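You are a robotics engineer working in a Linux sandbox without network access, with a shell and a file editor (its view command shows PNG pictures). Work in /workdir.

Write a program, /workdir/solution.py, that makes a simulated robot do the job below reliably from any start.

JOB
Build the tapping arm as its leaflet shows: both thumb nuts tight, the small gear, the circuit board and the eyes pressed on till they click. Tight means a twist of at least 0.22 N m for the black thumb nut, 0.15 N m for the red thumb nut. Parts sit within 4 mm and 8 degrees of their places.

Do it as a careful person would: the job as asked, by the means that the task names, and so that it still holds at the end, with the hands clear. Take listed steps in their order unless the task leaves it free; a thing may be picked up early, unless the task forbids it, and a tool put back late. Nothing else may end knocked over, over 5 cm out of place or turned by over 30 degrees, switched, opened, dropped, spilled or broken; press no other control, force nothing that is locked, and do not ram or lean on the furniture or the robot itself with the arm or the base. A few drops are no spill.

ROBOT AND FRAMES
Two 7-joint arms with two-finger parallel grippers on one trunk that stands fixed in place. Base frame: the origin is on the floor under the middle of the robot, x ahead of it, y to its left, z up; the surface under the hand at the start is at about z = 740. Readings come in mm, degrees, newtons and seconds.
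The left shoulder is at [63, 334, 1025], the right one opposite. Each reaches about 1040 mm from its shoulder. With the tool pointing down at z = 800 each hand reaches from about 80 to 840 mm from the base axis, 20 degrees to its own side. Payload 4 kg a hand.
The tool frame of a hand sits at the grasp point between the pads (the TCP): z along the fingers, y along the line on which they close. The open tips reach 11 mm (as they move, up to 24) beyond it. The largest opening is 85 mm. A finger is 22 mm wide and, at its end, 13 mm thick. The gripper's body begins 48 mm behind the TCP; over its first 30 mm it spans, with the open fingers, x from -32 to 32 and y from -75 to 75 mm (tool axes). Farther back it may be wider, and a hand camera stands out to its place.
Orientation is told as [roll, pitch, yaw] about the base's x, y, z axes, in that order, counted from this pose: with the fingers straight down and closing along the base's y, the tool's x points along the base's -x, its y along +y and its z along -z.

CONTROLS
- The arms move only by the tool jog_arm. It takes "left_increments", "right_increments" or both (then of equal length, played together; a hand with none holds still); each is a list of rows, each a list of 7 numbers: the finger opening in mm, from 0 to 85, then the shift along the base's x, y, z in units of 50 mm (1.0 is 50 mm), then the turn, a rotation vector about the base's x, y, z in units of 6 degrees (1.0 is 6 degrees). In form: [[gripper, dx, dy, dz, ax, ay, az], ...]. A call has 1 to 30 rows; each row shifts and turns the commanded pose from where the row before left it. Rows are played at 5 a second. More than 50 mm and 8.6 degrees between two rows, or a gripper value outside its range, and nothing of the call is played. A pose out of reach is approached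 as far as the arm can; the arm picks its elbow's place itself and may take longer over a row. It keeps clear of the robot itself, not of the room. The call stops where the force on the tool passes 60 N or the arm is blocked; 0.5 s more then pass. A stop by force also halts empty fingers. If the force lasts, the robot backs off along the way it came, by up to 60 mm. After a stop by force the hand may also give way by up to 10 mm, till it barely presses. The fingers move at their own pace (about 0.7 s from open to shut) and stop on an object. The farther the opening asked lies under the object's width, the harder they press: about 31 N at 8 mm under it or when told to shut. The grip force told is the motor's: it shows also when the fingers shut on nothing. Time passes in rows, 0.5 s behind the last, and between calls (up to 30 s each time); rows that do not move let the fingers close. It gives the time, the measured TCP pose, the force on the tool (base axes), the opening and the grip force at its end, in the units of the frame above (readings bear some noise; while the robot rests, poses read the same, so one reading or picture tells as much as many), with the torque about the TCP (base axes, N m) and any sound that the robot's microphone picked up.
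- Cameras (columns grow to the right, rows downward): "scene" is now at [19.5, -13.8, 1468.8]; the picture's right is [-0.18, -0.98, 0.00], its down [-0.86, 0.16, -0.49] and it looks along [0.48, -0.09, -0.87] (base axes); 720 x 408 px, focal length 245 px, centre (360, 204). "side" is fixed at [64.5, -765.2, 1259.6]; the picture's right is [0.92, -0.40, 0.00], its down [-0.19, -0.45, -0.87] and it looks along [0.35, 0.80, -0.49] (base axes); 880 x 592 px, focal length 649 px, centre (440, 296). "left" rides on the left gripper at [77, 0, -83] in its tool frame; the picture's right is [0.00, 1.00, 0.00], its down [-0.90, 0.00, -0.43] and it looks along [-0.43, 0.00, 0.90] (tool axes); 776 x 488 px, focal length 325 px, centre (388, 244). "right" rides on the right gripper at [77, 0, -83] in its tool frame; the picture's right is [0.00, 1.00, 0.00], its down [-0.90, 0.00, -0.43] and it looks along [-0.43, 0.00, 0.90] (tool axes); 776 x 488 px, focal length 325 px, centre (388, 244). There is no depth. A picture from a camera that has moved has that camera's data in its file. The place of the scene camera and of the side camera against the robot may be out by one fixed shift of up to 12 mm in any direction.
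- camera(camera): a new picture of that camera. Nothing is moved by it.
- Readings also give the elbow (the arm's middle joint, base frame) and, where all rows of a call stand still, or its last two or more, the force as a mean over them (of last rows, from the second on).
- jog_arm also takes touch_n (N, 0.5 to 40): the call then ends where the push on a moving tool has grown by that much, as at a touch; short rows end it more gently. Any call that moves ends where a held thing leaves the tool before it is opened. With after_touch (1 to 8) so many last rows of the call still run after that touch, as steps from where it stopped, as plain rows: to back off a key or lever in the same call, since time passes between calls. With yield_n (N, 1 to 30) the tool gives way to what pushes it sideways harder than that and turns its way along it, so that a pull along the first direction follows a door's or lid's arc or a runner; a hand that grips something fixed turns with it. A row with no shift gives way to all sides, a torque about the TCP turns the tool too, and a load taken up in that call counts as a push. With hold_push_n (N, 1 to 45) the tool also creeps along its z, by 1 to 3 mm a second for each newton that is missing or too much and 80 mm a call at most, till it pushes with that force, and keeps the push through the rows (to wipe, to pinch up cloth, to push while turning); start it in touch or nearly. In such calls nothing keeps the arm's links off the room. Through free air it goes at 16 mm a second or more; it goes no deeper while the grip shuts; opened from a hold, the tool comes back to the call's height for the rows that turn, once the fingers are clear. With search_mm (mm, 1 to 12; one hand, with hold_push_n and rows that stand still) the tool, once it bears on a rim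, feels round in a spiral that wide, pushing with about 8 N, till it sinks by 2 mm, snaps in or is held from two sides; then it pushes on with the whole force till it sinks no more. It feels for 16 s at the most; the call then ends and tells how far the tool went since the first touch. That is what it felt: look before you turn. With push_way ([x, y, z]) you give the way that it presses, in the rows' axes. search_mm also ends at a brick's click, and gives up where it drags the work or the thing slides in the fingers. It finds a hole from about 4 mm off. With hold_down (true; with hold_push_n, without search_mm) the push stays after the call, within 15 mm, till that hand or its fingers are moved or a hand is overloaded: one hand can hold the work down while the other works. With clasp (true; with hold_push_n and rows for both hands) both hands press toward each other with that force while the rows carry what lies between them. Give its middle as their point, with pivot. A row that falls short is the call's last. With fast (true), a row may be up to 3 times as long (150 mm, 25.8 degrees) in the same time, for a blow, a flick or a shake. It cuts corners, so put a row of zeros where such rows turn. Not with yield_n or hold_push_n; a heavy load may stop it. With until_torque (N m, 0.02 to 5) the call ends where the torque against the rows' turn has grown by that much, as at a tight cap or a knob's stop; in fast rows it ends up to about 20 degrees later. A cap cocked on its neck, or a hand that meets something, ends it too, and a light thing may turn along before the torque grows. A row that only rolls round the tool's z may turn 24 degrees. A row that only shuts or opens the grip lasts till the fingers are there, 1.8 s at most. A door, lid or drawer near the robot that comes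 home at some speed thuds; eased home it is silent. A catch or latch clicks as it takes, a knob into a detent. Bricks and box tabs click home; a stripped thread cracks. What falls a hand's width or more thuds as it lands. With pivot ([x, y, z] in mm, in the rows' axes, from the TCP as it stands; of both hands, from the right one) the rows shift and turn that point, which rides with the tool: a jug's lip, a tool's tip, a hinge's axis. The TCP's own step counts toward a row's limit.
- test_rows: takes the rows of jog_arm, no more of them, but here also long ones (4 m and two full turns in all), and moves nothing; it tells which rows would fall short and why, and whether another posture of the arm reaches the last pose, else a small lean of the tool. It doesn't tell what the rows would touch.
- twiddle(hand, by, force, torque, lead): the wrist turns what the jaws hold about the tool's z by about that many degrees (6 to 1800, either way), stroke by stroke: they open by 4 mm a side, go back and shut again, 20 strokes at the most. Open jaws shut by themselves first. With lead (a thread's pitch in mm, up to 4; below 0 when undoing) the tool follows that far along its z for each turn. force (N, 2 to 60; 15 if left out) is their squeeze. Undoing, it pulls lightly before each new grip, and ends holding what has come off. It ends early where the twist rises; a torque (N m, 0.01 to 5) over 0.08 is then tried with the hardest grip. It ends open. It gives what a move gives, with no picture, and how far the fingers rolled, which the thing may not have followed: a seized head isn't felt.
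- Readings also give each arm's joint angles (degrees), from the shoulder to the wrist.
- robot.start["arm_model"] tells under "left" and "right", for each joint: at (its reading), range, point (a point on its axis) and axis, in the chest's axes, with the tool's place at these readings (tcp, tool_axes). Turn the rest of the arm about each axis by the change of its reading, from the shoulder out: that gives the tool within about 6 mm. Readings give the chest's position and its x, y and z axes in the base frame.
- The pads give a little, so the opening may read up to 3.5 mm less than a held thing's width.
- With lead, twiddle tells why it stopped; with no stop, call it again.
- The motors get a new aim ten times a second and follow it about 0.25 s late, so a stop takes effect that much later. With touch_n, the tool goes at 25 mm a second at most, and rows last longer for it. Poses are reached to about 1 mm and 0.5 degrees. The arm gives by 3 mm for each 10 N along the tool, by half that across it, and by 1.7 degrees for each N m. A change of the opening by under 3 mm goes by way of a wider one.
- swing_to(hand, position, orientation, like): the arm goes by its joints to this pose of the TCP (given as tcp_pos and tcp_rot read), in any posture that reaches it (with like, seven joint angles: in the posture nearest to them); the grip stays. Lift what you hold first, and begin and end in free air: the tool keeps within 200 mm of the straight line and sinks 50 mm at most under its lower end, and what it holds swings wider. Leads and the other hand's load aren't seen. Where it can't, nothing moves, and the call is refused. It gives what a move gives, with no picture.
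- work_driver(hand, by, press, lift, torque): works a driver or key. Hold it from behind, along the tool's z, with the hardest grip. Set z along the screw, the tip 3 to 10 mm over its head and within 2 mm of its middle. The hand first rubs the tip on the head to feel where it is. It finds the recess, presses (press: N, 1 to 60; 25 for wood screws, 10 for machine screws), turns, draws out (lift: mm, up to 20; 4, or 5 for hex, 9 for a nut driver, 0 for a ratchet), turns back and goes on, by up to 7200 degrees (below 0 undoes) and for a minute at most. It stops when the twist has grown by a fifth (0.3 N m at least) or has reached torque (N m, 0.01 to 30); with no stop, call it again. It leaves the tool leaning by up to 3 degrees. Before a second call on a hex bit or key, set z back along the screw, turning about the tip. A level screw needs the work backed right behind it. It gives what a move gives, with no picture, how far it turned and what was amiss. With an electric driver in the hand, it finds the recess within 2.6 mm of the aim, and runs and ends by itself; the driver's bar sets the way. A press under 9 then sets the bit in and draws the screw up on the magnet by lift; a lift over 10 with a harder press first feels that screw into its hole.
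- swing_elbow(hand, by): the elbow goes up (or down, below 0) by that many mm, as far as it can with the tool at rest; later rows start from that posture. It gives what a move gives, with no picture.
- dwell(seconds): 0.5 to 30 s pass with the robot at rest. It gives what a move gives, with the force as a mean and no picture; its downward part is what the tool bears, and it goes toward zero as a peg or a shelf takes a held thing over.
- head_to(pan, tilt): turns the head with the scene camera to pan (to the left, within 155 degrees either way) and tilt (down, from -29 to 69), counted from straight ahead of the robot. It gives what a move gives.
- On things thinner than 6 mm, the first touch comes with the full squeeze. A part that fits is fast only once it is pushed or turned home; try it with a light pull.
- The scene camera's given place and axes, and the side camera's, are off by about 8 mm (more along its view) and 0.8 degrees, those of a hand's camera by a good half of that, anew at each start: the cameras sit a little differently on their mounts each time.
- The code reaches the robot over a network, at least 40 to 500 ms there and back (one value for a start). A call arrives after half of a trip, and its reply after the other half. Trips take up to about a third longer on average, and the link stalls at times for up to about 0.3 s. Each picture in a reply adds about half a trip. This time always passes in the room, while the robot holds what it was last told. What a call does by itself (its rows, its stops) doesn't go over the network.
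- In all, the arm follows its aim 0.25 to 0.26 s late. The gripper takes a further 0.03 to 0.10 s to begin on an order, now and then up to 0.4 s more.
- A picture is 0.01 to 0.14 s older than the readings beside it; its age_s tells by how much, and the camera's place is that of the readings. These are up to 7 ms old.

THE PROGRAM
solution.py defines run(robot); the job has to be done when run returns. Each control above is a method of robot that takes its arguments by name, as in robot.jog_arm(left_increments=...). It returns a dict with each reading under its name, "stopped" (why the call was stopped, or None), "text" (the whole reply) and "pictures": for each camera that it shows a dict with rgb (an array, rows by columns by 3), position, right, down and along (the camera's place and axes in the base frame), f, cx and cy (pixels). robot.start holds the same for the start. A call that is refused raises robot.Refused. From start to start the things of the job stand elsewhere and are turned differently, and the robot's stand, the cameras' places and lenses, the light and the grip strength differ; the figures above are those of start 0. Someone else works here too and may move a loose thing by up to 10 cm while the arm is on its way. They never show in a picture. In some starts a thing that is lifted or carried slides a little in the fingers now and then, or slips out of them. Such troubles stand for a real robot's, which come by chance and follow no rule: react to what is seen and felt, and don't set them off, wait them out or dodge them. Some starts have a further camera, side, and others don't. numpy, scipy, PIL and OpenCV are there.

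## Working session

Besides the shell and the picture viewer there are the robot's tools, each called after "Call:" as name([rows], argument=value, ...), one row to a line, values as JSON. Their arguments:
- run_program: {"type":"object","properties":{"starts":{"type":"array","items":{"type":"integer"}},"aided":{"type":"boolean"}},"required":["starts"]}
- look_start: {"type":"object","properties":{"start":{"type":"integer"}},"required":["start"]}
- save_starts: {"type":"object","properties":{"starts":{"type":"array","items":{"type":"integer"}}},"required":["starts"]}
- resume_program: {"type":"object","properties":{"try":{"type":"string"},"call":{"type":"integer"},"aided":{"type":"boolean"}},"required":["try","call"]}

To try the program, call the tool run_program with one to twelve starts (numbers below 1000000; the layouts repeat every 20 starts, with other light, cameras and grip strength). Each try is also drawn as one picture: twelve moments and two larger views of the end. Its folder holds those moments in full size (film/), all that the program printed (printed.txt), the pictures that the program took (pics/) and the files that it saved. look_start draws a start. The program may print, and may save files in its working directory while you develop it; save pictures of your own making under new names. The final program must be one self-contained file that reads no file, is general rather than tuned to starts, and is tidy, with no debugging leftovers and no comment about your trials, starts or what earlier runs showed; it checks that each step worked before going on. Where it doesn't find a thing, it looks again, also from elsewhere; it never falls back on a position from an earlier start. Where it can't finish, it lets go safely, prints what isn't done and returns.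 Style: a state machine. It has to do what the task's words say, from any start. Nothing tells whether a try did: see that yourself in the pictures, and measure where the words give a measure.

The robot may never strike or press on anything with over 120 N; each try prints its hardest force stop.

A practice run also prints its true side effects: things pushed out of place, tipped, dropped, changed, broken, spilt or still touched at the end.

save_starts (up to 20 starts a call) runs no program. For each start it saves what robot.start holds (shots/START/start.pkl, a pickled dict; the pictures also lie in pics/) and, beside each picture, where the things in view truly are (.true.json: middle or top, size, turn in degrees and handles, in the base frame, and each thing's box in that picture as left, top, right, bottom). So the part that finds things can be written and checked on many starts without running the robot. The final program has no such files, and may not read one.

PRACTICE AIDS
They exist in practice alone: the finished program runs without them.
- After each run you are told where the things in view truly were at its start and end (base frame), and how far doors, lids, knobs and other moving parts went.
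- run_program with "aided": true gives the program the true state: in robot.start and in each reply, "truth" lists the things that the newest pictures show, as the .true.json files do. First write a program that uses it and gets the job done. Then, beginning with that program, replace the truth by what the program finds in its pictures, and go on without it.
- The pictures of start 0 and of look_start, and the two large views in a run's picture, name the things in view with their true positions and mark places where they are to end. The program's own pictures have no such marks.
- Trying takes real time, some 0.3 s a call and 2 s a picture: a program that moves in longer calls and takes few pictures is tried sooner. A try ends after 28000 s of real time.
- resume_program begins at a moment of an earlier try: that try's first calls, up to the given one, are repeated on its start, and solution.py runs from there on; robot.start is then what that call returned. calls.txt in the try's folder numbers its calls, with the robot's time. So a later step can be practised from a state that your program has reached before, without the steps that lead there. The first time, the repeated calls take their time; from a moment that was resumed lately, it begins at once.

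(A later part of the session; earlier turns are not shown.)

```bash
cd /workdir && cat src/00_head* src/10_geom* src/20_kit*
```

```text
import dataclasses
import functools
import itertools
import math
import re

import cv2
import numpy as np
from scipy.optimize import linear_sum_assignment
from scipy.spatial.transform import Rotation
# --------------------------------------------------------------------------
# Frames and solids (mm and degrees; a pose is a 4 x 4 matrix)
# --------------------------------------------------------------------------

def pose(position=(0, 0, 0), axes=None, yaw=0.0):
    T = np.eye(4)
    c, s = math.cos(math.radians(yaw)), math.sin(math.radians(yaw))
    T[:3, :3] = [[c, -s, 0], [s, c, 0], [0, 0, 1]] if axes is None else axes
    T[:3, 3] = position
    return T


def turn(rotation_vector):
    return Rotation.from_rotvec(np.radians(rotation_vector)).as_matrix()


def turn_between(A, B):
    """Rotation vector (base axes) that takes the axes of pose A to those of B."""
    return np.degrees(Rotation.from_matrix(B[:3, :3] @ A[:3, :3].T).as_rotvec())


def inverse(T):
    return pose(-T[:3, :3].T @ T[:3, 3], T[:3, :3].T)


def apply(T, points):
    return np.asarray(points, float) @ T[:3, :3].T + T[:3, 3]


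def shifted(T, by):
    return pose(T[:3, 3] + by, T[:3, :3])


def nudged(T, six):
    """T after a shift (first three) and a turn (last three) in its own axes."""
    return T @ pose(six[:3], turn(six[3:]))


def yaw_of(T):
    return math.degrees(math.atan2(T[1, 0], T[0, 0]))


def tilt_of(T):
    return math.degrees(math.acos(np.clip(T[2, 2], -1, 1)))


def wrap(angle, period=360.0):
    return (angle + period / 2) % period - period / 2


def unit(v):
    v = np.asarray(v, float)
    return v / np.maximum(np.linalg.norm(v, axis=-1, keepdims=True), 1e-9)


def circle(radius, centre=(0, 0)):
    count = int(np.clip(radius * 5 + 0.37, 20, 64))
    a = np.arange(count) * 2 * np.pi / count
    return np.c_[np.cos(a), np.sin(a)] * radius + centre


def rectangle(length, width, centre=(0, 0)):
    return np.array([[-1, -1], [1, -1], [1, 1], [-1, 1]]) * [length / 2, width / 2] + centre


def star(teeth, tip, root, tip_share, root_share):
    """Outline of a gear or a thumb nut, with a tooth on the x axis."""
    a = np.array([-tip_share / 2, tip_share / 2, 0.5 - root_share / 2, 0.5 + root_share / 2])
    a = (np.arange(teeth)[:, None] + a).ravel() * 2 * np.pi / teeth
    return np.c_[np.cos(a), np.sin(a)] * np.tile([tip, tip, root, root], teeth)[:, None]


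def along_outline(outline, z, step):
    """Points on a closed outline at height z, their tangents and outward normals."""
    points, tangents = [], []
    for a, b in zip(outline, np.roll(outline, -1, 0)):
        count = max(1, int(np.linalg.norm(b - a) / step + 0.37))
        points.append(a + (b - a) * ((np.arange(count) + 0.5) / count)[:, None])
        tangents.append(np.tile(unit(b - a), (count, 1)))
    p, t = np.vstack(points), np.vstack(tangents)
    zero = np.zeros(len(p))
    return np.c_[p, zero + z], np.c_[t, zero], np.c_[t[:, 1], -t[:, 0], zero]


class Solid:
    """An upright box or cylinder. `edges` names those that show in a picture:
    t for the top rim, b for the bottom rim, s for the sides."""

    def __init__(self, round_, centre, half, colour, edges):
        self.round, self.colour, self.edges = round_, colour, edges
        self.centre, self.half = np.array(centre, float), np.array(half, float)

    def outline(self):
        if self.round:
            return circle(self.half[0], self.centre[:2])
        return rectangle(*(2 * self.half[:2]), self.centre[:2])

    def corners(self):
        rim = self.outline()
        return np.vstack([np.c_[rim, np.full(len(rim), self.centre[2] + s * self.half[2])]
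                          for s in (-1, 1)])

    def distance(self, points):
        """Signed distance of points from the surface."""
        p = points - self.centre
        if self.round:
            q = np.stack([np.hypot(p[..., 0], p[..., 1]), np.abs(p[..., 2])], -1) - self.half[1:]
        else:
            q = np.abs(p) - self.half
        return np.sqrt((np.maximum(q, 0) ** 2).sum(-1)) + np.minimum(q.max(-1), 0)

    def hides(self, points, eye, swell):
        """Which points the solid, grown by `swell`, hides from the eye."""
        p, d, half = points - self.centre, eye - points, self.half + swell
        d = np.where(np.abs(d) < 1e-9, 1e-9, d)
        ta, tb = (-half - p) / d, (half - p) / d
        enter, leave = np.minimum(ta, tb).max(1), np.maximum(ta, tb).min(1)
        if self.round:
            a, b = (d[:, :2] ** 2).sum(1), (p[:, :2] * d[:, :2]).sum(1)
            root = np.sqrt(np.maximum(b * b - a * ((p[:, :2] ** 2).sum(1) - half[0] ** 2), 0))
            enter, leave = np.maximum(enter, (-b - root) / a), np.minimum(leave, (-b + root) / a)
        return (leave > np.maximum(enter, 0)) & (enter < 1)


def box(length, width, z0, z1, colour, at=(0, 0), edges="tbs"):
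    return Solid(False, (*at, (z0 + z1) / 2), (length / 2, width / 2, (z1 - z0) / 2), colour, edges)


def cylinder(diameter, z0, z1, colour, at=(0, 0), edges="tbs"):
    radius = diameter / 2
    return Solid(True, (*at, (z0 + z1) / 2), (radius, radius, (z1 - z0) / 2), colour, edges)


class Shape:
    """Solids plus marks: level outlines (holes, labels, teeth) as (outline, z)."""

    def __init__(self, solids, marks=(), step=1.5):
        self.solids, self.step = solids, step
        self.corners = np.vstack([s.corners for s in solids])
        self.low, self.high = self.corners.min(0), self.corners.max(0)
        self.radius = np.hypot(*self.corners[:, :2].T).max()
        self.middle = (self.low + self.high) / 2
        rims = []
        for s in solids:
            for key, side in (("t", 1), ("b", -1)):
                if key in s.edges:
                    p, t, out = along_outline(s.outline(), s.centre[2] + side * s.half[2], step)
                    rims.append((p, t, 0.3 * (out - [0, 0, side])))
        for outline, z in marks:
            p, t, _ = along_outline(outline, z, step)
            rims.append((p, t, np.tile([0, 0, 0.3], (len(p), 1))))
        self.rims = rims

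    def edges(self, eye):
        """Edge points as seen from the eye, their tangents, and a point just off each."""
        found = list(self.rims)
        for s in self.solids:
            if "s" not in s.edges:
                continue
            feet = s.outline()
            if s.round:
                way = eye[:2] - s.centre[:2]
                spread = math.acos(min(1.0, s.half[0] / max(np.linalg.norm(way), 1e-9)))
                a = math.atan2(way[1], way[0]) + np.array([spread, -spread])
                feet = s.centre[:2] + s.half[0] * np.c_[np.cos(a), np.sin(a)]
            count = max(1, int(2 * s.half[2] / self.step + 0.37))
            z = s.centre[2] + s.half[2] * ((2 * np.arange(count) + 1) / count - 1)
            p = np.c_[np.repeat(feet, count, 0), np.tile(z, len(feet))]
            found.append((p, np.tile([0.0, 0, 1], (len(p), 1)), 0.3 * unit((p - s.centre) * [1, 1, 0])))
        p, t, off = (np.vstack(column) for column in zip(*found))
        return p, t, p + off

    def underside(self):
        """Points all over the bottom of each solid."""
        grid = np.mgrid[self.low[0]:self.high[0]:4, self.low[1]:self.high[1]:4].reshape(2, -1).T
        layers = [(s, np.c_[grid, np.full(len(grid), s.centre[2] - s.half[2])]) for s in self.solids]
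        return np.vstack([self.corners[::2]] + [points[s.distance(points) < 0.1] for s, points in layers])

    def distance(self, points):
        return np.min([s.distance(points) for s in self.solids], 0)

    def hides(self, points, eye, swell=0.0):
        return np.any([s.hides(points, eye, swell) for s in self.solids], 0)


def hidden(points, eye, bodies, swell=1.0):
    """Which points (base frame) lie behind the bodies, each a (shape, pose)."""
    behind = np.zeros(len(points), bool)
    for shape, T in bodies:
        behind |= shape.hides(apply(inverse(T), points), apply(inverse(T), eye), swell)
    return behind


# --------------------------------------------------------------------------
# The kit and the workplace. Every shape stands on z = 0 of its own frame.
# --------------------------------------------------------------------------

TABLE = 740.0
PLATE = 18.0
POST, FORK, SOCKET, CUP = (-65, 20), (5, 20), (80, 47.7), (90, -40)
MOTOR_BAY, BATTERY_BAY = (-65, -17), (12, -40)
POST_TOP = 92.0


def cradle(at, length, width, gap, top, wall=2.7):
    stub = (length - gap) / 2
    ends = [box(wall, width + 2 * wall, PLATE, top, "black", (at[0] + s * (length + wall) / 2, at[1]))
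            for s in (-1, 1)]
    return ends + [box(stub, wall, PLATE, top, "black",
                       (at[0] + s * (gap + stub) / 2, at[1] + r * (width + wall) / 2))
                   for s in (-1, 1) for r in (-1, 1)]


BASE = Shape([
    box(239.4, 139.5, 0.5, 17.4, "grey", edges="tb"),
    cylinder(7.8, PLATE, 89, "steel", POST, "s"), cylinder(6, 89, POST_TOP, "steel", POST, ""),
    box(9.2, 31.4, PLATE, 57.3, "black", FORK),
    *(box(9.2, 4.6, 57.3, 66, "black", (FORK[0], FORK[1] + s * 13.4)) for s in (-1, 1)),
    box(43, 14, PLATE, 22, "black", SOCKET), cylinder(31.9, PLATE, 33.5, "purple", (89.5, -39.8)),
    *cradle(MOTOR_BAY, 41.7, 21.7, 22.7, 25.8), *cradle(BATTERY_BAY, 49.7, 27.7, 26.6, 24.9)], step=2.0)

LEAFLET = Shape([box(197 - front, 420, 0, min(265, (front + 3) / 0.545), "paper", (front / 2, 0))
                 for front in range(0, 147, 3)])
FACE = Shape([box(302, 420, -1, 0, "paper", (151, 0), "t")], step=4.0)
FACE_ON_LEAFLET = pose((-96, 0, 0), turn([0, -61.4, 0]))

BLOCK = Shape([box(36, 36, 0, 40, "brown")], [(circle(6), 40)])

# What stands round the bench, seen from the bench's near left corner.
BENCH_DEPTH = 486
BENCH = Shape([box(BENCH_DEPTH, 1500, -1, 0, "wood", (BENCH_DEPTH / 2, -750), "t")], step=6.0)
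SURROUNDINGS = Shape([
    box(430, 600, 0, 88, "white", (255, 324)), cylinder(206, 0, 188, "green", (245, 200)),
    box(430, 300, 0, 340, "white", (255, 520)), box(180, 700, 0, 92, "black", (396, -1146)),
    box(180, 600, 0, 112, "black", (396, -1186)), box(60, 600, 0, 520, "white", (460, -1236)),
    box(230, 600, 0, 10, "black", (148, -1146)), box(100, 2600, 0, 900, "white", (BENCH_DEPTH + 50, -400))])


class Grip:
    """Jaws `width` apart at `point`, closing along `across` (None: any way), their tips
    `floor` above the part's underside and moved `aside` along the pads."""

    def __init__(self, width, floor, across=None, point=(0, 0), aside=0.0):
        self.width, self.floor, self.across = width, floor, across
        self.point, self.aside = np.array(point, float), aside


class Kind:
    """A sort of part. It serves as well after a turn by `period` (0: any turn)."""

    def __init__(self, shape, period, grips, teeth=0):
        self.shape, self.period, self.grips, self.teeth = shape, period, grips, teeth


def washer(diameter, height, hole, colour, floor):
    shape = Shape([cylinder(diameter, 0, height, colour)], [(circle(hole), height)], 1.0)
    return Kind(shape, 0, [Grip(diameter, floor)])


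def toothed(outline, height, hole, colour, width, floor):
    radii = np.hypot(*outline.T)
    marks = [(outline, height), (circle(hole), height)]
    shape = Shape([cylinder(1.6 * radii.max() + 0.4 * radii.min(), 0, height, colour, edges="")], marks, 1.0)
    return Kind(shape, 0, [Grip(width, floor)], len(outline) // 4)


KINDS = {
    "motor": Kind(Shape([box(40, 20, 0, 25, "blue"), cylinder(12, 25, 27, "steel", edges="t"),
                         cylinder(5, 27, 39, "steel", edges="ts")], step=1.0),
                  180, [Grip(40, 10, 0), Grip(20, 10, 90)]),
    "battery": Kind(Shape([box(48, 26, 0, 19, "yellow"), box(38, 18, 18.9, 19.1, "black", edges="")],
                          [(rectangle(38, 18), 19)], 1.0),
                    180, [Grip(26, 8.5, 90), Grip(48, 8.5, 0)]),
    "board": Kind(Shape([box(50, 26, 0, 8.3, "green"), box(12, 12, 8.3, 9.7, "black", edges="t"),
                         *(cylinder(5, 8.3, 12, "white", (s * 16, 0), "") for s in (-1, 1))], step=1.0),
                  180, [Grip(26, 2, 90), *(Grip(50, 2, 0, aside=aside) for aside in (0, 7, -7))]),
    "small gear": toothed(star(18, 12.1, 9.8, 0.3, 0.3), 13, 2.6, "red", 21, 3),
    "spacer": washer(21, 29, 4.4, "orange", 14),
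    "big gear": toothed(star(42, 27.3, 24.9, 0.3, 0.3), 10, 4.35, "white", 51, 2),
    "upper arm": Kind(Shape([box(110, 20, 0, 13, "teal"), *(cylinder(28, 0, 13, "teal", (s * 55, 0)) for s in (-1, 1)),
                             cylinder(6, 13, 38, "steel", (55, 0), "s")], [(circle(4.6, (-55, 0)), 13)], 1.0),
                      360, [Grip(20, 2, 90, (-27, 0)), Grip(20, 2, 90, (-8, 0))]),
    "ring": washer(24, 9, 4.4, "brass", 2),
    "black nut": toothed(star(8, 17, 13.9, 0.23, 0.37), 14, 4.4, "black", 34, 3),
    "forearm": Kind(Shape([box(75, 20, 0, 14, "white"), cylinder(26, 0, 14, "white", (-37.5, 0)),
                           cylinder(25, 0, 14, "white", (37.5, 0)), box(18, 52, 0, 13, "white", (7.5, 0)),
                           cylinder(22.4, 13.9, 14.1, "purple", (37.5, 0), ""),
                           *(cylinder(4.5, 13, 20, "steel", (7.5, s * 17), "") for s in (-1, 1))],
                          [(circle(r, (x, 0)), 14) for r, x in ((3.4, -37.5), (5.5, 37.5), (11.2, 37.5))], 1.0),
                    360, [Grip(20, 2, 90, (-15.4, 0)), Grip(52, 2, 90, (7.5, 0))]),
    "tapper": Kind(Shape([cylinder(16, 66, 90, "purple"), cylinder(10, 0, 66, "steel", edges="s")], step=1.0),
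                   0, [Grip(16, 70)]),
    "red nut": toothed(star(8, 13, 10.7, 0.22, 0.34), 12, 3.4, "red", 26, 3),
    "eye": Kind(Shape([cylinder(17, 0, 8, "white", edges="bs"), cylinder(13, 8, 12.5, "white", edges=""),
                       cylinder(9.4, 12.5, 13.4, "black", edges="t")], step=1.0), 0, [Grip(17, 2.5)]),
}


@dataclasses.dataclass(eq=False)
class Step:
    """A part and its seat on its parent. Its guide begins `entry` above the seat. It is pressed
    till it `clicks`, or its thread takes `thread` above the seat and is turned up to `torque`."""

    name: str
    parent: str
    seat: np.ndarray
    entry: float
    clicks: bool = False
    thread: float = 0.0
    lead: float = 0.0
    torque: float = 0.0


STEPS = [
    Step("battery", "base", pose((*BATTERY_BAY, PLATE)), 7),
    Step("motor", "base", pose((*MOTOR_BAY, PLATE)), 7.5),
    Step("board", "base", pose((*SOCKET, PLATE)), 3.5, clicks=True),
    Step("small gear", "motor", pose((0, 0, 27.5)), 11.5, clicks=True),
    Step("spacer", "base", pose((*POST, PLATE)), 74),
    Step("big gear", "base", pose((*POST, 47)), 45),
    Step("upper arm", "base", pose((POST[0] + 55, POST[1], 57.5)), 34.5),
    Step("ring", "base", pose((*POST, 71)), 21),
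    Step("black nut", "base", pose((*POST, 80)), 12, thread=7, lead=1.25, torque=0.3),
    Step("forearm", "upper arm", pose((55, 0, 13.3), yaw=-53.13) @ pose((37.5, 0, 0)), 25),
    Step("tapper", "forearm", pose((37.5, 0, -52)), 66),
    Step("red nut", "upper arm", pose((55, 0, 27.5)), 10.5, thread=6, lead=1.0, torque=0.21),
    Step("eye", "forearm", pose((7.5, 17, 14)), 6, clicks=True),
    Step("eye", "forearm", pose((7.5, -17, 14)), 6, clicks=True),
]
```

```bash
cd /workdir && cat src/30_space* src/35_plan* src/40_arm*
```

```text
# --------------------------------------------------------------------------
# Where a hand can be. A stance is (x, y, z, yaw, lean): the fingers close along
# a level line and lean about it.
# --------------------------------------------------------------------------

SIDES = {"left": 1, "right": -1}
UPPER_ARM, LOWER_ARM, HAND_LENGTH = 421.0, 314.0, 309.5
MARGINS = (1.5, 3, 5, 8, 12, 20)
UP = np.array([0, 0, 1.0, 0, 0])


def tool_axes(stances):
    stances = np.asarray(stances, float)
    turns = Rotation.from_euler("yz", stances[..., [4, 3]], degrees=True)
    return turns.as_matrix() * [-1, 1, -1]


def tool_pose(stance):
    return pose(stance[:3], tool_axes(stance))


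def stance_of(tool, near_yaw):
    yaw = near_yaw + wrap(math.degrees(math.atan2(-tool[0, 1], tool[1, 1])) - near_yaw)
    return np.r_[tool[:3, 3], yaw, math.degrees(math.atan2(tool[2, 0], -tool[2, 2]))]


def tip_reach(opening):
    """How far the finger tips stand beyond the TCP."""
    return math.sqrt(57.0 ** 2 - (opening / 2 - 5.7) ** 2) - 32.65


def skin(xs, ys, zs, step):
    axes = [np.linspace(a, b, max(2, math.ceil((b - a) / step) + 1)) for a, b in (xs, ys, zs)]
    grid = np.stack(np.meshgrid(*axes), -1).reshape(-1, 3)
    return grid[((grid == grid.min(0)) | (grid == grid.max(0))).any(1)]


def finger_boxes(opening):
    reach, half = tip_reach(opening), opening / 2
    one = [((-11, 11), (half, half + 14), (reach - 38, reach)),
           ((-20, 20), (half + 2, half + 30), (reach - 60, reach - 36)),
           ((-14, 14), (max(half + 30, 45), max(half + 34, 72)), (-80, -18))]
    return one + [(xs, (-ys[1], -ys[0]), zs) for xs, ys, zs in one]


HAND_BOXES = [((-32, 32), (-45, 45), (-80, -48)), ((-60, -35), (-30, 30), (-105, -70)),
              ((55, 105), (-20, 20), (-108, -62)), ((30, 85), (-47, 47), (-150, -122))]
WRIST = np.vstack([np.c_[circle(46), np.full(64, z)][::3] for z in range(-80, -370, -20)])


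@functools.lru_cache(None)
def hand_points(opening):
    """Points on the hand (tool frame), and which of them are on the finger ends."""
    boxes = finger_boxes(opening)
    points = np.vstack([skin(*b, 4 if k % 3 == 0 else 7) for k, b in enumerate(boxes)]
                       + [skin(*b, 9) for b in HAND_BOXES] + [WRIST])
    return points, points[:, 2] > tip_reach(opening) - 35


def shoulder_of(side):
    return np.array([60.0, 330.0 * SIDES[side], 1025.0])


def wrist_from_shoulder(side, stances):
    stances = np.asarray(stances, float)
    return stances[..., :3] - HAND_LENGTH * tool_axes(stances)[..., 2] - shoulder_of(side)


def twist_of(side, stances):
    """Roll of the last joint with the elbow up; its stops lie near 0 and 360."""
    way = wrist_from_shoulder(side, stances)
    return np.asarray(stances)[..., 3] - np.degrees(np.arctan2(way[..., 1], way[..., 0]))


def unwound(side, stances):
    """The same stances, with the yaw counted so that it lies between the stops."""
    stances = np.array(stances, float)
    stances[..., 3] -= 360 * (twist_of(side, stances) // 360)
    return stances


def strain(side, stances, slack=0.0):
    """0 for easy stances, more toward the arm's limits, infinite beyond them."""
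    way = wrist_from_shoulder(side, stances)
    span, spare = np.linalg.norm(way, axis=-1), 180 - np.abs(twist_of(side, stances) - 180)
    cost = (np.clip((330 - span) / 75, 0, None) ** 2 + np.clip((span - 670) / 55, 0, None) ** 2
            + np.clip((45 - spare) / 35, 0, None) ** 2)
    possible = (span > 257 - slack) & (span < 727 + slack / 2) & (spare > 18 - 2 * slack) & (way[..., 0] > 40)
    return np.where(possible, cost, np.inf)


class Relief:
    """The heights of all that stands on and round the bench, a cell to the mm."""

    CORNER, SIZE = np.array([-100, -1000]), np.array([1400, 2000])

    def __init__(self, bodies):
        corners = [apply(T, solid.corners) for shape, T in bodies for solid in shape.solids]
        self.patches = sorted(((c[:, 2].max(), c[:, :2]) for c in corners), key=lambda patch: patch[0])
        self.grown = {}

    def heights(self, points, margin):
        """The highest thing within `margin` of each point, seen from above."""
        if margin not in self.grown:
            cells = np.zeros(self.SIZE[::-1], np.uint16)
            for top, outline in self.patches:
                wide = (outline[:, None] + margin * circle(1.0)).reshape(-1, 2) - self.CORNER
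                cv2.fillConvexPoly(cells, cv2.convexHull(np.rint(wide).astype(np.int32)), int(top * 10))
            self.grown[margin] = cells
        cell = np.clip((points[..., :2] - self.CORNER + 0.5).astype(int), 0, self.SIZE - 1)
        return self.grown[margin][cell[..., 1], cell[..., 0]] / 10

    def clearance(self, stances, opening, load=None, margins=MARGINS):
        """For each stance the widest of the margins that hand and load keep."""
        stances = np.atleast_2d(stances)
        local, on_finger = hand_points(round(opening))
        if load is not None:
            local, on_finger = np.vstack([local, load]), np.r_[on_finger, np.zeros(len(load), bool)]
        points = local @ tool_axes(stances).transpose(0, 2, 1) + stances[:, None, :3]
        widest = np.zeros(len(stances))
        open_ = np.flatnonzero((points[..., 2] - np.where(on_finger, 0.5, 6)).min(1) > TABLE)
        for margin in margins:
            gap = np.where(on_finger, 0.5, min(margin, 10))
            open_ = open_[(points[open_, :, 2] - gap > self.heights(points[open_], margin)).all(1)]
            widest[open_] = margin
        return widest


def between(a, b, step=15.0):
    count = math.ceil(max(np.linalg.norm((b - a)[:3]), 1.8 * abs(b[3] - a[3]), 3 * abs(b[4] - a[4])) / step)
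    return np.linspace(a, b, count + 2)


def at_height(stance, z):
    return np.r_[stance[:2], z, stance[3:]]


def find_route(side, start, goal, relief, opening, load=None, lowest=0.0):
    """Stances up, across and down to the goal that keep clear of everything, or None."""
    middle = (start + goal) / 2
    nearer = shoulder_of(side)[0] + 260
    bends = [[]] + [[np.r_[middle[0] - back, middle[1:]]] for back in (70, 140, -70)]
    bends += [[np.r_[max(nearer, s[0] - back), s[1:]] for s in (start, goal)] for back in (100, 200)]
    bends += [[np.r_[start[:3], goal[3:]]], [np.r_[goal[:3], start[3:]]]]
    bends += [[np.r_[x, s[1:]], np.r_[x, s[1:3], goal[3:]], np.r_[x, goal[1:]]]
              for s in (start, middle) for x in (nearer + 40, nearer + 140, nearer + 260)]
    floor = max(min(start[2], goal[2]), lowest)
    slack = next((s for s in (5, 10, 20) if np.isfinite(strain(side, start, s - 2))), 40)
    options = [(rise + 45 * k ** 0.5, floor + rise, bend) for k, bend in enumerate(bends)
               for rise in (0, 20, 40, 65, 90, 120, 160, 220, 290)]
    for margin in (20, 8, 3):
        for _, z, bend in sorted(options, key=lambda option: option[0]):
            legs = [at_height(start, max(z, start[2])), *(at_height(b, z) for b in bend),
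                    at_height(goal, max(z, goal[2]))]
            stances = np.vstack([between(a, b) for a, b in zip(legs, legs[1:])])
            if not np.isfinite(strain(side, stances, slack)).all():
                continue
            if all(relief.clearance(part, opening, load, (margin,)).all() for part in (stances[::4], stances)):
                return legs + [goal]
    return None


# --------------------------------------------------------------------------
# Choosing a hand and a grasp
# --------------------------------------------------------------------------

LEANS = (0, 8, -8, 16, -16, 24, -24, 32, 40)
PLAY_AT_PICK, PLAY_AT_PLACE = 12.0, 8.0
CRAMP = {0: np.inf, 1.5: 6.0, 3: 2.5, 5: 1.2, 8: 0.6, 12: 0.25, 20: 0.0}


@dataclasses.dataclass
class Grasp:
    cost: float
    side: str
    grip: Grip
    pick: np.ndarray
    place: np.ndarray


def grip_stance(grip, T, yaw, lean):
    """The stance in which the jaws hold the upright part at T."""
    a = math.radians(lean)
    pinch = apply(T, [*grip.point, grip.floor + 11 * abs(math.sin(a)) + 12 * math.cos(a)])
    offset = tool_axes([0, 0, 0, yaw, lean]) @ [0, 0, 12 - tip_reach(grip.width)]
    return np.r_[pinch + offset + apply(pose(yaw=yaw), (grip.aside, 0, 0)), yaw, lean]


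def grip_options(side, kind, grip, T, lean, relief, play):
    """Stances for this grip, and what each costs."""
    if grip.across is None:
        yaws = yaw_of(T) + np.arange(0, 360, 15)
    else:
        yaws = yaw_of(T) + grip.across + np.array([-90, 90])
    stances = unwound(side, [grip_stance(grip, T, yaw, lean) for yaw in yaws])
    cost = strain(side, stances) + strain(side, stances + 55 * UP)
    easy = np.isfinite(cost)
    if easy.any():
        cost[easy] += [CRAMP[m] for m in relief.clearance(stances[easy], grip.width + play)]
    if grip.across is not None and lean:
        points, on_finger = hand_points(round(grip.width))
        for k, stance in enumerate(stances):
            if kind.shape.distance(apply(inverse(T) @ tool_pose(stance), points[~on_finger])).min() < 5:
                cost[k] = np.inf
    return stances, cost


def grasps(kind, source, target, relief, leans=LEANS, sides=SIDES):
    """All ways to carry a part from `source` to `target`, the best first."""
    found = []
    for side, (rank, grip), lean in itertools.product(sides, enumerate(kind.grips), leans):
        picks, pick_cost = grip_options(side, kind, grip, source, lean, relief, PLAY_AT_PICK)
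        if not np.isfinite(pick_cost).any():
            continue
        places, place_cost = grip_options(side, kind, grip, target, lean, relief, PLAY_AT_PLACE)
        cost = pick_cost[:, None] + place_cost + np.abs(picks[:, None, 3] - places[:, 3]) / 400
        if kind.period == 360:
            cost[0, 1] = cost[1, 0] = np.inf
        cost += abs(lean) / 10 + 0.5 * rank + max(0, -SIDES[side] * source[1, 3]) / 120
        for i, j in zip(*np.unravel_index(np.argsort(cost, None)[:3], cost.shape)):
            if np.isfinite(cost[i, j]):
                found.append(Grasp(cost[i, j], side, grip, picks[i], places[j]))
    return sorted(found, key=lambda grasp: grasp.cost)


def centred(held, grip):
    """A part's pose in the tool frame, once the closing jaws have drawn it to their middle."""
    if grip.across is not None:
        across = held[:3, :3] @ [math.cos(math.radians(grip.across)), math.sin(math.radians(grip.across)), 0]
        askew = np.degrees(np.cross(across, [0, np.sign(across[1]), 0]))
        held = held @ pose((*grip.point, 0)) @ pose(axes=turn(askew @ held[:3, :3])) @ pose((*-grip.point, 0))
    return shifted(held, (0, -apply(held, (*grip.point, grip.floor))[1], 0))


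def delivery(kind, held, goal, near_yaw):
    """The stance, with about that yaw, in which the held part comes to stand at the goal."""
    angle = near_yaw - stance_of(goal @ inverse(held), near_yaw)[3]
    if kind.period:
        angle = kind.period * round(angle / kind.period)
    stance = stance_of(goal @ pose(yaw=angle) @ inverse(held), near_yaw)
    stance[:3] += goal[:3, 3] - (tool_pose(stance) @ held)[:3, 3]
    return stance


def free_spots(part, seat, relief, bench, count=5):
    """Poses on the open bench where a part can be set down to be taken anew."""
    grid = apply(bench, np.array([(x, y, 0) for x in range(40, 330, 15) for y in range(-820, -40, 15)]))
    spots = []
    for margin in (part.shape.radius + 35, part.shape.radius + 20, part.shape.radius + 8):
        free = grid[(relief.heights(grid, margin) == 0) & (grid[:, 0] > bench[0, 3] + part.shape.radius + 10)]
        far = np.linalg.norm(free - seat[:3, 3], axis=1) + 2 * np.abs(free[:, 0] - 480)
        for point in free[np.argsort(far)]:
            if len(spots) < count and all(np.linalg.norm(point - spot) > 60 for spot in spots):
                spots.append(point)
    turns = (0, 90, 180, 270) if part.kind.period == 360 else (0, 90) if part.kind.period else (0,)
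    return [pose(spot, yaw=yaw_of(seat) + turn_) for spot in spots for turn_ in turns]


# --------------------------------------------------------------------------
# Choosing where to look from
# --------------------------------------------------------------------------

LENS = np.array([77.0, 0, -83])
SIGHT = unit([-0.3, 0, 0.95])


def viewpoints(side, target, distance, relief, screens, aside=0.0):
    """Stances from which the hand's camera sees the target from that far, the best first.
    The target lies `aside` from the picture's middle."""
    stances = np.array([(0, 0, 0, yaw, lean) for yaw in range(0, 360, 20)
                        for lean in (-30, -18, -6, 6, 18, 30, 42)], float)
    axes = tool_axes(stances)
    sight = distance * SIGHT + [0, aside, 0]
    stances[:, :3] = target - axes @ (LENS + sight)
    stances = unwound(side, stances)
    cost = strain(side, stances) + np.abs(stances[:, 4] - 10) / 25
    easy = np.isfinite(cost) & ~hidden(target - axes @ sight, target, screens, 15)
    easy[easy] = relief.clearance(stances[easy], 85, margins=(20,)) > 0
    return stances[easy][np.argsort(cost[easy])]


# --------------------------------------------------------------------------
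# Moving an arm
# --------------------------------------------------------------------------

class Arm:
    """One arm. Every move starts from the measured pose, so no error builds up."""

    def __init__(self, link, side):
        self.link, self.side = link, side
        self.opening = min(85.0, self.width)

    def reading(self, name):
        return self.link.readings[f"{self.side}_{name}"]

    @property
    def width(self):
        return self.reading("width")

    @property
    def tool(self):
        axes = Rotation.from_euler("xyz", self.reading("tcp_rot"), degrees=True).as_matrix()
        return pose(self.reading("tcp_pos"), axes * [-1, 1, -1])

    @property
    def stance(self):
        stance = stance_of(self.tool, 0.0)
        twist = 180 - SIDES[self.side] * self.reading("joint angles")[6]
        return stance_of(self.tool, stance[3] + twist - twist_of(self.side, stance))

    def rows(self, stances, pace):
        """Rows along straight legs through the stances; long legs ease in and out."""
        rows, aim, start = [], self.tool, self.stance
        for end in stances:
            goal = tool_pose(end)
            angle = max(np.hypot(*(end - start)[3:]), np.linalg.norm(turn_between(aim, goal)))
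            count = max(1, math.ceil(np.linalg.norm(goal[:3, 3] - aim[:3, 3]) / pace), math.ceil(angle / 7.8))
            eased = pace > 15 and count > 1
            shares = np.cumsum([0.3, 0.7] + [1] * (count - 1) + [0.7, 0.3] if eased else [1] * count)
            for share in shares / shares[-1]:
                ahead = tool_pose(start + (end - start) * share)
                rows.append([self.opening, *(ahead[:3, 3] - aim[:3, 3]) / 50, *turn_between(aim, ahead) / 6])
                aim = ahead
            start = end
        return rows

    def play(self, rows, **options):
        """Plays the rows; tells why they stopped, if they did."""
        for k in range(0, len(rows), 30):
            chunk = [[float(value) for value in row] for row in rows[k:k + 30]]
            stopped = self.link.call("jog_arm", **{f"{self.side}_increments": chunk}, **options)["stopped"]
            if stopped:
                return stopped
        return None

    def still(self, count=1):
        return [[self.opening, 0, 0, 0, 0, 0, 0]] * count

    def move(self, *stances, opening=None, pace=40.0, rest=0, **options):
        if opening is not None:
            self.opening = float(np.clip(opening, 0, 85))
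        return self.play(self.rows(stances, pace) + self.still(rest), **options)

    def shift(self, by, pace=20.0, **options):
        """A plain shift that leaves the hand's turn alone."""
        count = max(1, math.ceil(np.linalg.norm(by) / pace))
        return self.play([[self.opening, *np.divide(by, 50 * count), 0, 0, 0]] * count, **options)

    def home_in(self, stance, tolerance=0.4, tries=4, **options):
        """Repeats a small move until the hand stands right, seen from above."""
        for _ in range(tries):
            stopped = self.move(stance, pace=8, **options)
            if stopped or np.hypot(*(self.stance - stance)[:2]) < tolerance:
                return stopped
        return None

    def set_jaws(self, opening):
        self.opening = float(np.clip(opening, 0, 85))
        self.play(self.still(2))

    def push(self, newtons, rows=5, **options):
        return self.play(self.still(rows), hold_push_n=newtons, push_way=[0, 0, -1], **options)


class Link:
    """The robot, its newest readings, and the sounds that it has heard."""

    def __init__(self, robot):
        self.robot, self.readings, self.sounds = robot, dict(robot.start), []

    def call(self, control, **arguments):
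        reply = getattr(self.robot, control)(**arguments)
        self.readings.update(reply)
        self.sounds += re.findall("[a-z]+", str(reply.get("heard") or ""))
        return reply
```

```bash
cd /workdir && cat src/50_view* src/55_colour*
```

```text
# --------------------------------------------------------------------------
# Pictures, and fitting shapes to their edges
# --------------------------------------------------------------------------

CAMERA_ON_TOOL = pose(LENS, [[0, -0.9028, -0.43], [1, 0, 0], [0, -0.43, 0.9028]])


class Camera:
    """What is known of one camera: how it is off on its mount, and how wood looks in it."""

    def __init__(self, name):
        self.name, self.mount, self.wood = name, pose(), None


class View:
    """One picture. A hand's camera is placed from the `tool` pose; `opening` is that of its jaws."""

    def __init__(self, camera, picture, tool=None, opening=None):
        self.camera, self.rgb = camera, np.asarray(picture["rgb"])
        axes = np.array([picture[key] for key in ("right", "down", "along")], float).T
        position = picture["position"] if tool is None else apply(tool, LENS)
        self.given = pose(position, Rotation.from_matrix(axes).as_matrix())
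        self.focal, self.centre = float(picture["f"]), np.float32([picture["cx"], picture["cy"]]) - 0.5
        self.size = np.array(self.rgb.shape[1::-1])
        self.open = np.full(self.rgb.shape[:2], 255, np.uint8)
        if tool is not None:
            for limits in finger_boxes(opening):
                corners = apply(inverse(CAMERA_ON_TOOL), list(itertools.product(*limits)))
                corners[:, 2] = np.maximum(corners[:, 2], 5)
                fill(self.open, self.pixels(apply(inverse(camera.mount), corners)), 0)

    @property
    def pose(self):
        return self.given @ self.camera.mount

    @property
    def eye(self):
        return self.pose[:3, 3]

    def slopes(self):
        soft = cv2.GaussianBlur(np.sqrt(self.rgb + np.float32(6)) * 20, (0, 0), 0.6)
        return [cv2.Scharr(soft, -1, 1 - k, k).astype(np.int16) for k in (0, 1)]

    def colours(self):
        return {name: (like * self.open).astype(np.uint8) for name, like in likenesses(self.rgb, self.camera.wood)}

    def pixels(self, local):
        scale = self.focal / np.maximum(local[..., 2], 1.0)
        return np.stack([local[..., k] * scale + self.centre[k] for k in (0, 1)], -1)

    def project(self, points):
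        return self.pixels(apply(inverse(self.pose), points))

    def on_level(self, pixels, z):
        """Where the rays through the pixels meet the height z."""
        pixels = np.asarray(pixels, float)
        rays = np.concatenate([(pixels - self.centre) / self.focal, np.ones_like(pixels[..., :1])], -1)
        rays = rays @ self.pose[:3, :3].T
        return self.eye + rays * (z - self.eye[2]) / np.minimum(rays[..., 2:], -1e-3)

    def shows(self, pixels, border=4):
        """Which pixels lie in the picture and beside the fingers."""
        cell = np.clip(np.rint(pixels), 0, self.size - 1).astype(int)
        inside = ((pixels > border) & (pixels < self.size - 1 - border)).all(-1)
        return inside & (self.open[cell[..., 1], cell[..., 0]] > 0)

    def nearest_edges(self, pixels, normals, reach):
        """How far along each normal the best edge lies, and how clear it is (0 to 1)."""
        steps = np.arange(-reach - 0.5, reach + 0.51, 0.5)
        grid = (pixels[:, None] + normals[:, None] * steps[:, None]).astype(np.float32)
        slope = sum(cv2.remap(self.slopes[k], grid, None, cv2.INTER_CUBIC) * normals[:, k, None, None]
                    for k in (0, 1))
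        slope = np.linalg.norm(slope, axis=2) / 32
        before, at, after = slope[:, :-2], slope[:, 1:-1], slope[:, 2:]
        merit = at * np.exp(-(steps[1:-1] / reach) ** 2) * ((at >= before) & (at >= after))
        best = np.arange(len(pixels)), merit.argmax(1)
        bend = np.minimum((before - 2 * at + after)[best], -1e-6)
        offset = steps[1:-1][best[1]] + 0.25 * np.clip((before - after)[best] / bend, -2, 2)
        return offset, np.clip((at[best] - 1.5) / 5, 0, 1) * (merit[best] > 0)


def fill(image, pixels, value):
    hull = cv2.convexHull(np.rint(np.clip(pixels, -3000, 3000) * 16).astype(np.int32))
    cv2.fillConvexPoly(image, hull, value, shift=4)


def visible_edges(view, shape, T, others):
    """Points on the shape's edges (its own frame) that the view shows, and their tangents."""
    eye = apply(inverse(T), view.eye)
    points, tangents, beside = shape.edges(eye)
    keep = view.shows(view.project(apply(T, points)))
    keep &= np.linalg.norm(np.cross(unit(points - eye), tangents), axis=1) > 0.3
    keep[keep] = ~shape.hides(beside[keep], eye) & ~hidden(apply(T, beside[keep]), view.eye, others)
    return points[keep], tangents[keep]


def edge_terms(view, points, tangents, T, reach):
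    """Offsets and weights of edge points, and how the offsets change with the shape's
    pose and with the camera's mount."""
    to_camera = inverse(view.pose) @ T
    local = apply(to_camera, points)
    pixels = view.pixels(local)
    normals = unit(view.pixels(apply(to_camera, points + 0.1 * tangents)) - pixels)[:, ::-1] * [1, -1]
    offsets, clear = view.nearest_edges(pixels, normals, reach)
    by_point = np.c_[normals, -(normals * local[:, :2]).sum(1) / local[:, 2]] * view.focal / local[:, 2:]
    by_body = by_point @ to_camera[:3, :3]
    rates = np.c_[by_body, np.radians(np.cross(points, by_body)), -by_point, -np.radians(np.cross(local, by_point))]
    return offsets, clear / (1 + (offsets / (0.35 * reach)) ** 2) ** 2, rates


@dataclasses.dataclass
class Fit:
    """A fitted pose, the share of the edges that were found there, and how far each coordinate is in doubt."""

    pose: np.ndarray
    support: float
    doubt: np.ndarray


def nudges(**spans):
    """All combinations of the values given for the coordinates x, y, z, roll, pitch and yaw."""
    return np.array(list(itertools.product(*(spans.get(key, [0.0]) for key in ("x", "y", "z", "roll", "pitch", "yaw")))))


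def fit_edges(views, shape, start, freedom, others=(), axes=np.eye(4), trials=nudges(),
              reaches=(4, 3, 3, 2, 2, 1.5, 1.5), mount_freedom=(0,) * 6):
    """Moves the shape till its edges lie on those in the views, and keeps the best of the trials.
    `freedom` tells how far it may be off in the six coordinates of `axes`, a frame on the shape.
    With `mount_freedom` the camera is adjusted too."""
    sigma, back = np.r_[freedom, mount_freedom], inverse(axes)
    prior = np.diag(1 / np.maximum(sigma, 1e-4) ** 2)
    edges = [(view, *visible_edges(view, shape, start, others)) for view in views]
    edges = [(view, apply(back, p), t @ axes[:3, :3]) for view, p, t in edges if len(p) > 8]
    camera, best = views[0].camera, Fit(start, 0.0, sigma[:6])
    for trial in trials if edges else ():
        T, moved = nudged(start @ axes, trial), np.r_[trial, np.zeros(6)]
        for reach in reaches:
            offsets, weights, rates = map(np.concatenate, zip(*(edge_terms(*seen, T, reach) for seen in edges)))
            normal = rates.T * weights @ rates + prior
            step = np.linalg.solve(normal, rates.T @ (weights * offsets) - prior @ moved) * (sigma > 0)
            T, moved = nudged(T, step[:6]), moved + step
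            if step[6:].any():
                camera.mount = nudged(camera.mount, step[6:])
        if weights.mean() > best.support:
            best = Fit(T @ back, weights.mean(), np.sqrt(np.diag(np.linalg.inv(normal)))[:6])
    return best


# --------------------------------------------------------------------------
# Finding shapes by their colours. A tint is (log red/green, log blue/green,
# log brightness), counted from that of the bench's wood.
# --------------------------------------------------------------------------

USUAL_WOOD, COLOURLESS = np.array([0.28, -0.46]), np.array([-0.15, 0.26])
# The hue's direction from colourless, its tolerance, and the strength from which it counts.
HUES = {"red": (-10, 18, 0.45), "orange": (-54, 11, 0.6), "yellow": (-80, 12, 0.55), "brass": (-75, 12, 0.52),
        "green": (-135, 22, 0.3), "teal": (178, 20, 0.3), "blue": (118, 24, 0.22), "purple": (60, 20, 0.3),
        "brown": (-50, 16, 0.38), "wood": (-65, 15, 0.235)}


def ramp(values, zero, one):
    return np.clip((values - zero) / (one - zero), 0, 1)


def tints(rgb):
    red, green, blue = cv2.split(np.log(cv2.GaussianBlur(rgb.astype(np.float32), (0, 0), 0.6) + 4))
    return np.dstack([red - green, blue - green, (red + green + blue) / 3])


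def learn_wood(views, around, reach):
    """Takes the camera's tint of wood from the bench round a place."""
    steps = np.linspace(-reach, reach, 60)
    points = np.array([(around[0] + x, around[1] + y, TABLE) for x in steps for y in steps])
    found = []
    for view in views:
        pixels = view.project(points)
        found.append(tints(view.rgb)[tuple(np.rint(pixels[view.shows(pixels)]).astype(int).T[::-1])])
    found, wood = np.vstack(found), USUAL_WOOD
    for tolerance in (0.14, 0.1, 0.08, 0.08):
        alike = found[np.linalg.norm(found[:, :2] - wood[:2], axis=1) < tolerance]
        if len(alike) < 30:
            return False
        wood = np.median(alike[alike[:, 2] >= np.percentile(alike[:, 2], 20)], 0)
    views[0].camera.wood = wood
    return True


def likenesses(rgb, wood):
    """Each colour's name, and how much each pixel looks like it (0 to 1)."""
    tint = tints(rgb) - np.float32(wood + [*COLOURLESS, 0])
    hue, strength, light = np.degrees(np.arctan2(tint[..., 1], tint[..., 0])), np.hypot(tint[..., 0], tint[..., 1]), tint[..., 2]
    for name, (middle, tolerance, least) in HUES.items():
        like = ramp(np.abs(wrap(hue - middle)), 1.5 * tolerance, 0.7 * tolerance) * ramp(strength, 0.8 * least, 1.2 * least)
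        if name == "wood":
            like *= ramp(light, -0.7, -0.3)
            yield "paper", 1 - like
        yield name, like
    yield "black", ramp(light, 0.15, -0.55) * ramp(strength + 0.25 * np.minimum(light + 0.8, 0), 0.3, 0.17)
    yield "steel", ramp(strength, 0.65, 0.45)
    yield "white", ramp(strength, 0.25, 0.14) * ramp(light, -0.8, -0.3)
    yield "grey", ramp(strength, 0.25, 0.14) * ramp(light, -1.3, -0.8) * ramp(light, 0.25, 0.05)


def painted_probes(view, shape, T, others):
    """Points on and round the shape's outline in the view. Gives (colour, points, weight) for each
    of its colours and, with a weight below zero, for the rim in which its main colour has to end."""
    corners = [apply(T, solid.corners) for solid in shape.solids]
    to_camera = inverse(view.pose)
    if apply(to_camera, np.vstack(corners))[:, 2].min() < 25:
        return []
    pixels = [view.pixels(apply(to_camera, c)) for c in corners]
    low, high = np.vstack(pixels).min(0), np.vstack(pixels).max(0)
    pitch = max(0.7, math.sqrt(np.prod(high - low)) / 22)
    low, size = low - 6 * pitch, np.minimum((high - low) / pitch + 13, 200).astype(int)
    colours = list(dict.fromkeys(solid.colour for solid in shape.solids))
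    fine = np.zeros(4 * size[::-1], np.uint8)
    for k in np.argsort([c[:, 2].max() for c in corners]):
        fill(fine, (pixels[k] - low) * 4 / pitch, 1 + colours.index(shape.solids[k].colour))
    label = fine[::4, ::4].copy()
    gap = cv2.distanceTransform((fine == 0).astype(np.uint8), cv2.DIST_L2, 3)[::4, ::4] / 4 - 1 / pitch
    label[(gap > 0) & (gap <= 3)] = 255
    cells = np.argwhere(label)
    points = view.on_level(low + pitch * cells[:, ::-1], apply(T, shape.solids[0].centre)[2])
    label, free = label[tuple(cells.T)], ~hidden(points, view.eye, others)
    shares = np.sqrt(np.bincount(label, minlength=256)[1:len(colours) + 1])
    groups = [(k + 1, colour, share) for k, (colour, share) in enumerate(zip(colours, shares / shares.sum()))]
    return [(colour, points[(label == k) & free], share / (label == k).sum())
            for k, colour, share in groups + [(255, colours[0], -1.0)] if (label == k).any()]


def border_probes(view, shape, T, others):
    """The like for a large flat sheet: points just within and just beyond its border."""
    points, _, outward = along_outline(shape.solids[0].outline(), 0, 15)
    free = ~hidden(apply(T, points), view.eye, others)
    return [(shape.solids[0].colour, apply(T, np.vstack([(points - side * gap * outward)[free] for gap in (2, 6, 13)])),
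             side / (3 * len(points))) for side in (1, -1)]


def sample(image, pixels):
    return cv2.remap(image, pixels.astype(np.float32), None, cv2.INTER_LINEAR) / np.float32(255)


def agreement(views, shape, T, shifts, others, probes):
    """For each shift of the shape: how well the colours agree, and the share that is in sight."""
    gain, seen = np.zeros((2, len(shifts))), np.zeros((2, len(shifts)))
    for view in views:
        to_camera = inverse(view.pose)
        moves = (shifts @ to_camera[:3, :3].T).astype(np.float32)[:, None]
        for colour, points, weight in probes(view, shape, T, others):
            if len(points):
                pixels = view.pixels(apply(to_camera, points).astype(np.float32) + moves)
                gain[int(weight < 0)] += weight * sample(view.colours[colour], pixels).sum(1)
                seen[int(weight < 0)] += abs(weight) * sample(view.open, pixels).sum(1)
    return (gain / np.maximum(seen, 0.4)).sum(0), seen[0]


def verdict(views, shape, T, others=()):
    """The agreement of colours with the shape just there, and the share of it that is in sight."""
    score, seen = agreement(views, shape, T, np.zeros((1, 3)), others, painted_probes)
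    return score[0], seen[0]


def turned(T, angle):
    return pose(T[:3, 3], pose(yaw=angle)[:3, :3] @ T[:3, :3])


def match(views, shape, guess, reach, swing, others=(), depth=False, probes=painted_probes):
    """The best agreement of colours within `reach` mm and `swing` degrees of the guess, and its
    pose. With `depth` the shape may also come nearer to the camera or go farther from it."""
    step = min(15.0, 400 / shape.radius)
    grid = np.array([(x, y, 0) for x in np.linspace(-1, 1, 9) for y in np.linspace(-1, 1, 9)])
    if depth:
        grid = np.vstack([grid + k * unit(views[0].eye - guess[:3, 3]) for k in (0, -0.3, 0.3, -0.6, 0.6)])
    while True:
        options, count = [], math.ceil(swing / step - 0.01)
        for angle in step * np.arange(-count, count + 1):
            scores, _ = agreement(views, shape, turned(guess, angle), reach * grid, others, probes)
            options.append((scores.max(), shifted(turned(guess, angle), reach * grid[scores.argmax()])))
        score, guess = max(options, key=lambda option: option[0])
        if reach < 4:
            return score, guess
        reach, swing, step = reach / 3, min(swing, 0.8 * step), step / 2.5


def patches(views, shape, z, low, high, count, screens=()):
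    """Places at height z, between two corners, where the shape's main colour stands out most."""
    main = shape.solids[0]
    cell = main.half[:2].min() / 3
    xs, ys = (np.arange(a, b, cell) for a, b in zip(low, high))
    grid = np.stack(np.broadcast_arrays(xs[:, None], ys, z + main.centre[2] + main.half[2] / 2), -1)
    plan, seen = np.zeros((2, len(xs), len(ys)), np.float32)
    for view in views:
        pixels, free = view.project(grid), np.ones_like(view.open)
        for screen, T in screens:
            corners = apply(inverse(view.pose) @ T, screen.corners)
            fill(free, view.pixels(corners), 0)
        plan += sample(view.colours[main.colour] * free, pixels)
        seen += sample(view.open * free, pixels)
    plan /= np.maximum(seen, 1)
    wide = shape.radius / cell + 1
    steps = np.arange(-int(wide) - 3, int(wide) + 4)
    far = np.hypot(steps[:, None], steps)
    core, rim = np.exp(-far / 3) * (far < wide - 1), (far > wide) & (far < wide + 3)
    standing_out = cv2.filter2D(plan, -1, core / core.sum() - 1.6 * rim / rim.sum(), borderType=cv2.BORDER_REPLICATE)
    places = []
    while len(places) < count and standing_out.max() > 0.08:
        i, j = np.unravel_index(standing_out.argmax(), plan.shape)
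        places.append(pose((xs[i], ys[j], z)))
        cv2.circle(standing_out, (int(j), int(i)), int(1.5 * wide), 0, -1)
    return places


def best_views(views, shape, T, others, count):
    """The views that show the place most fully and from nearest."""
    merits = [verdict([view], shape, T, others)[1] for view in views]
    order = np.argsort([-merit * (1 - np.linalg.norm(view.eye - T[:3, 3]) / 2000) for merit, view in zip(merits, views)])
    return [views[k] for k in order[:count] if merits[k] > 0.3]
```

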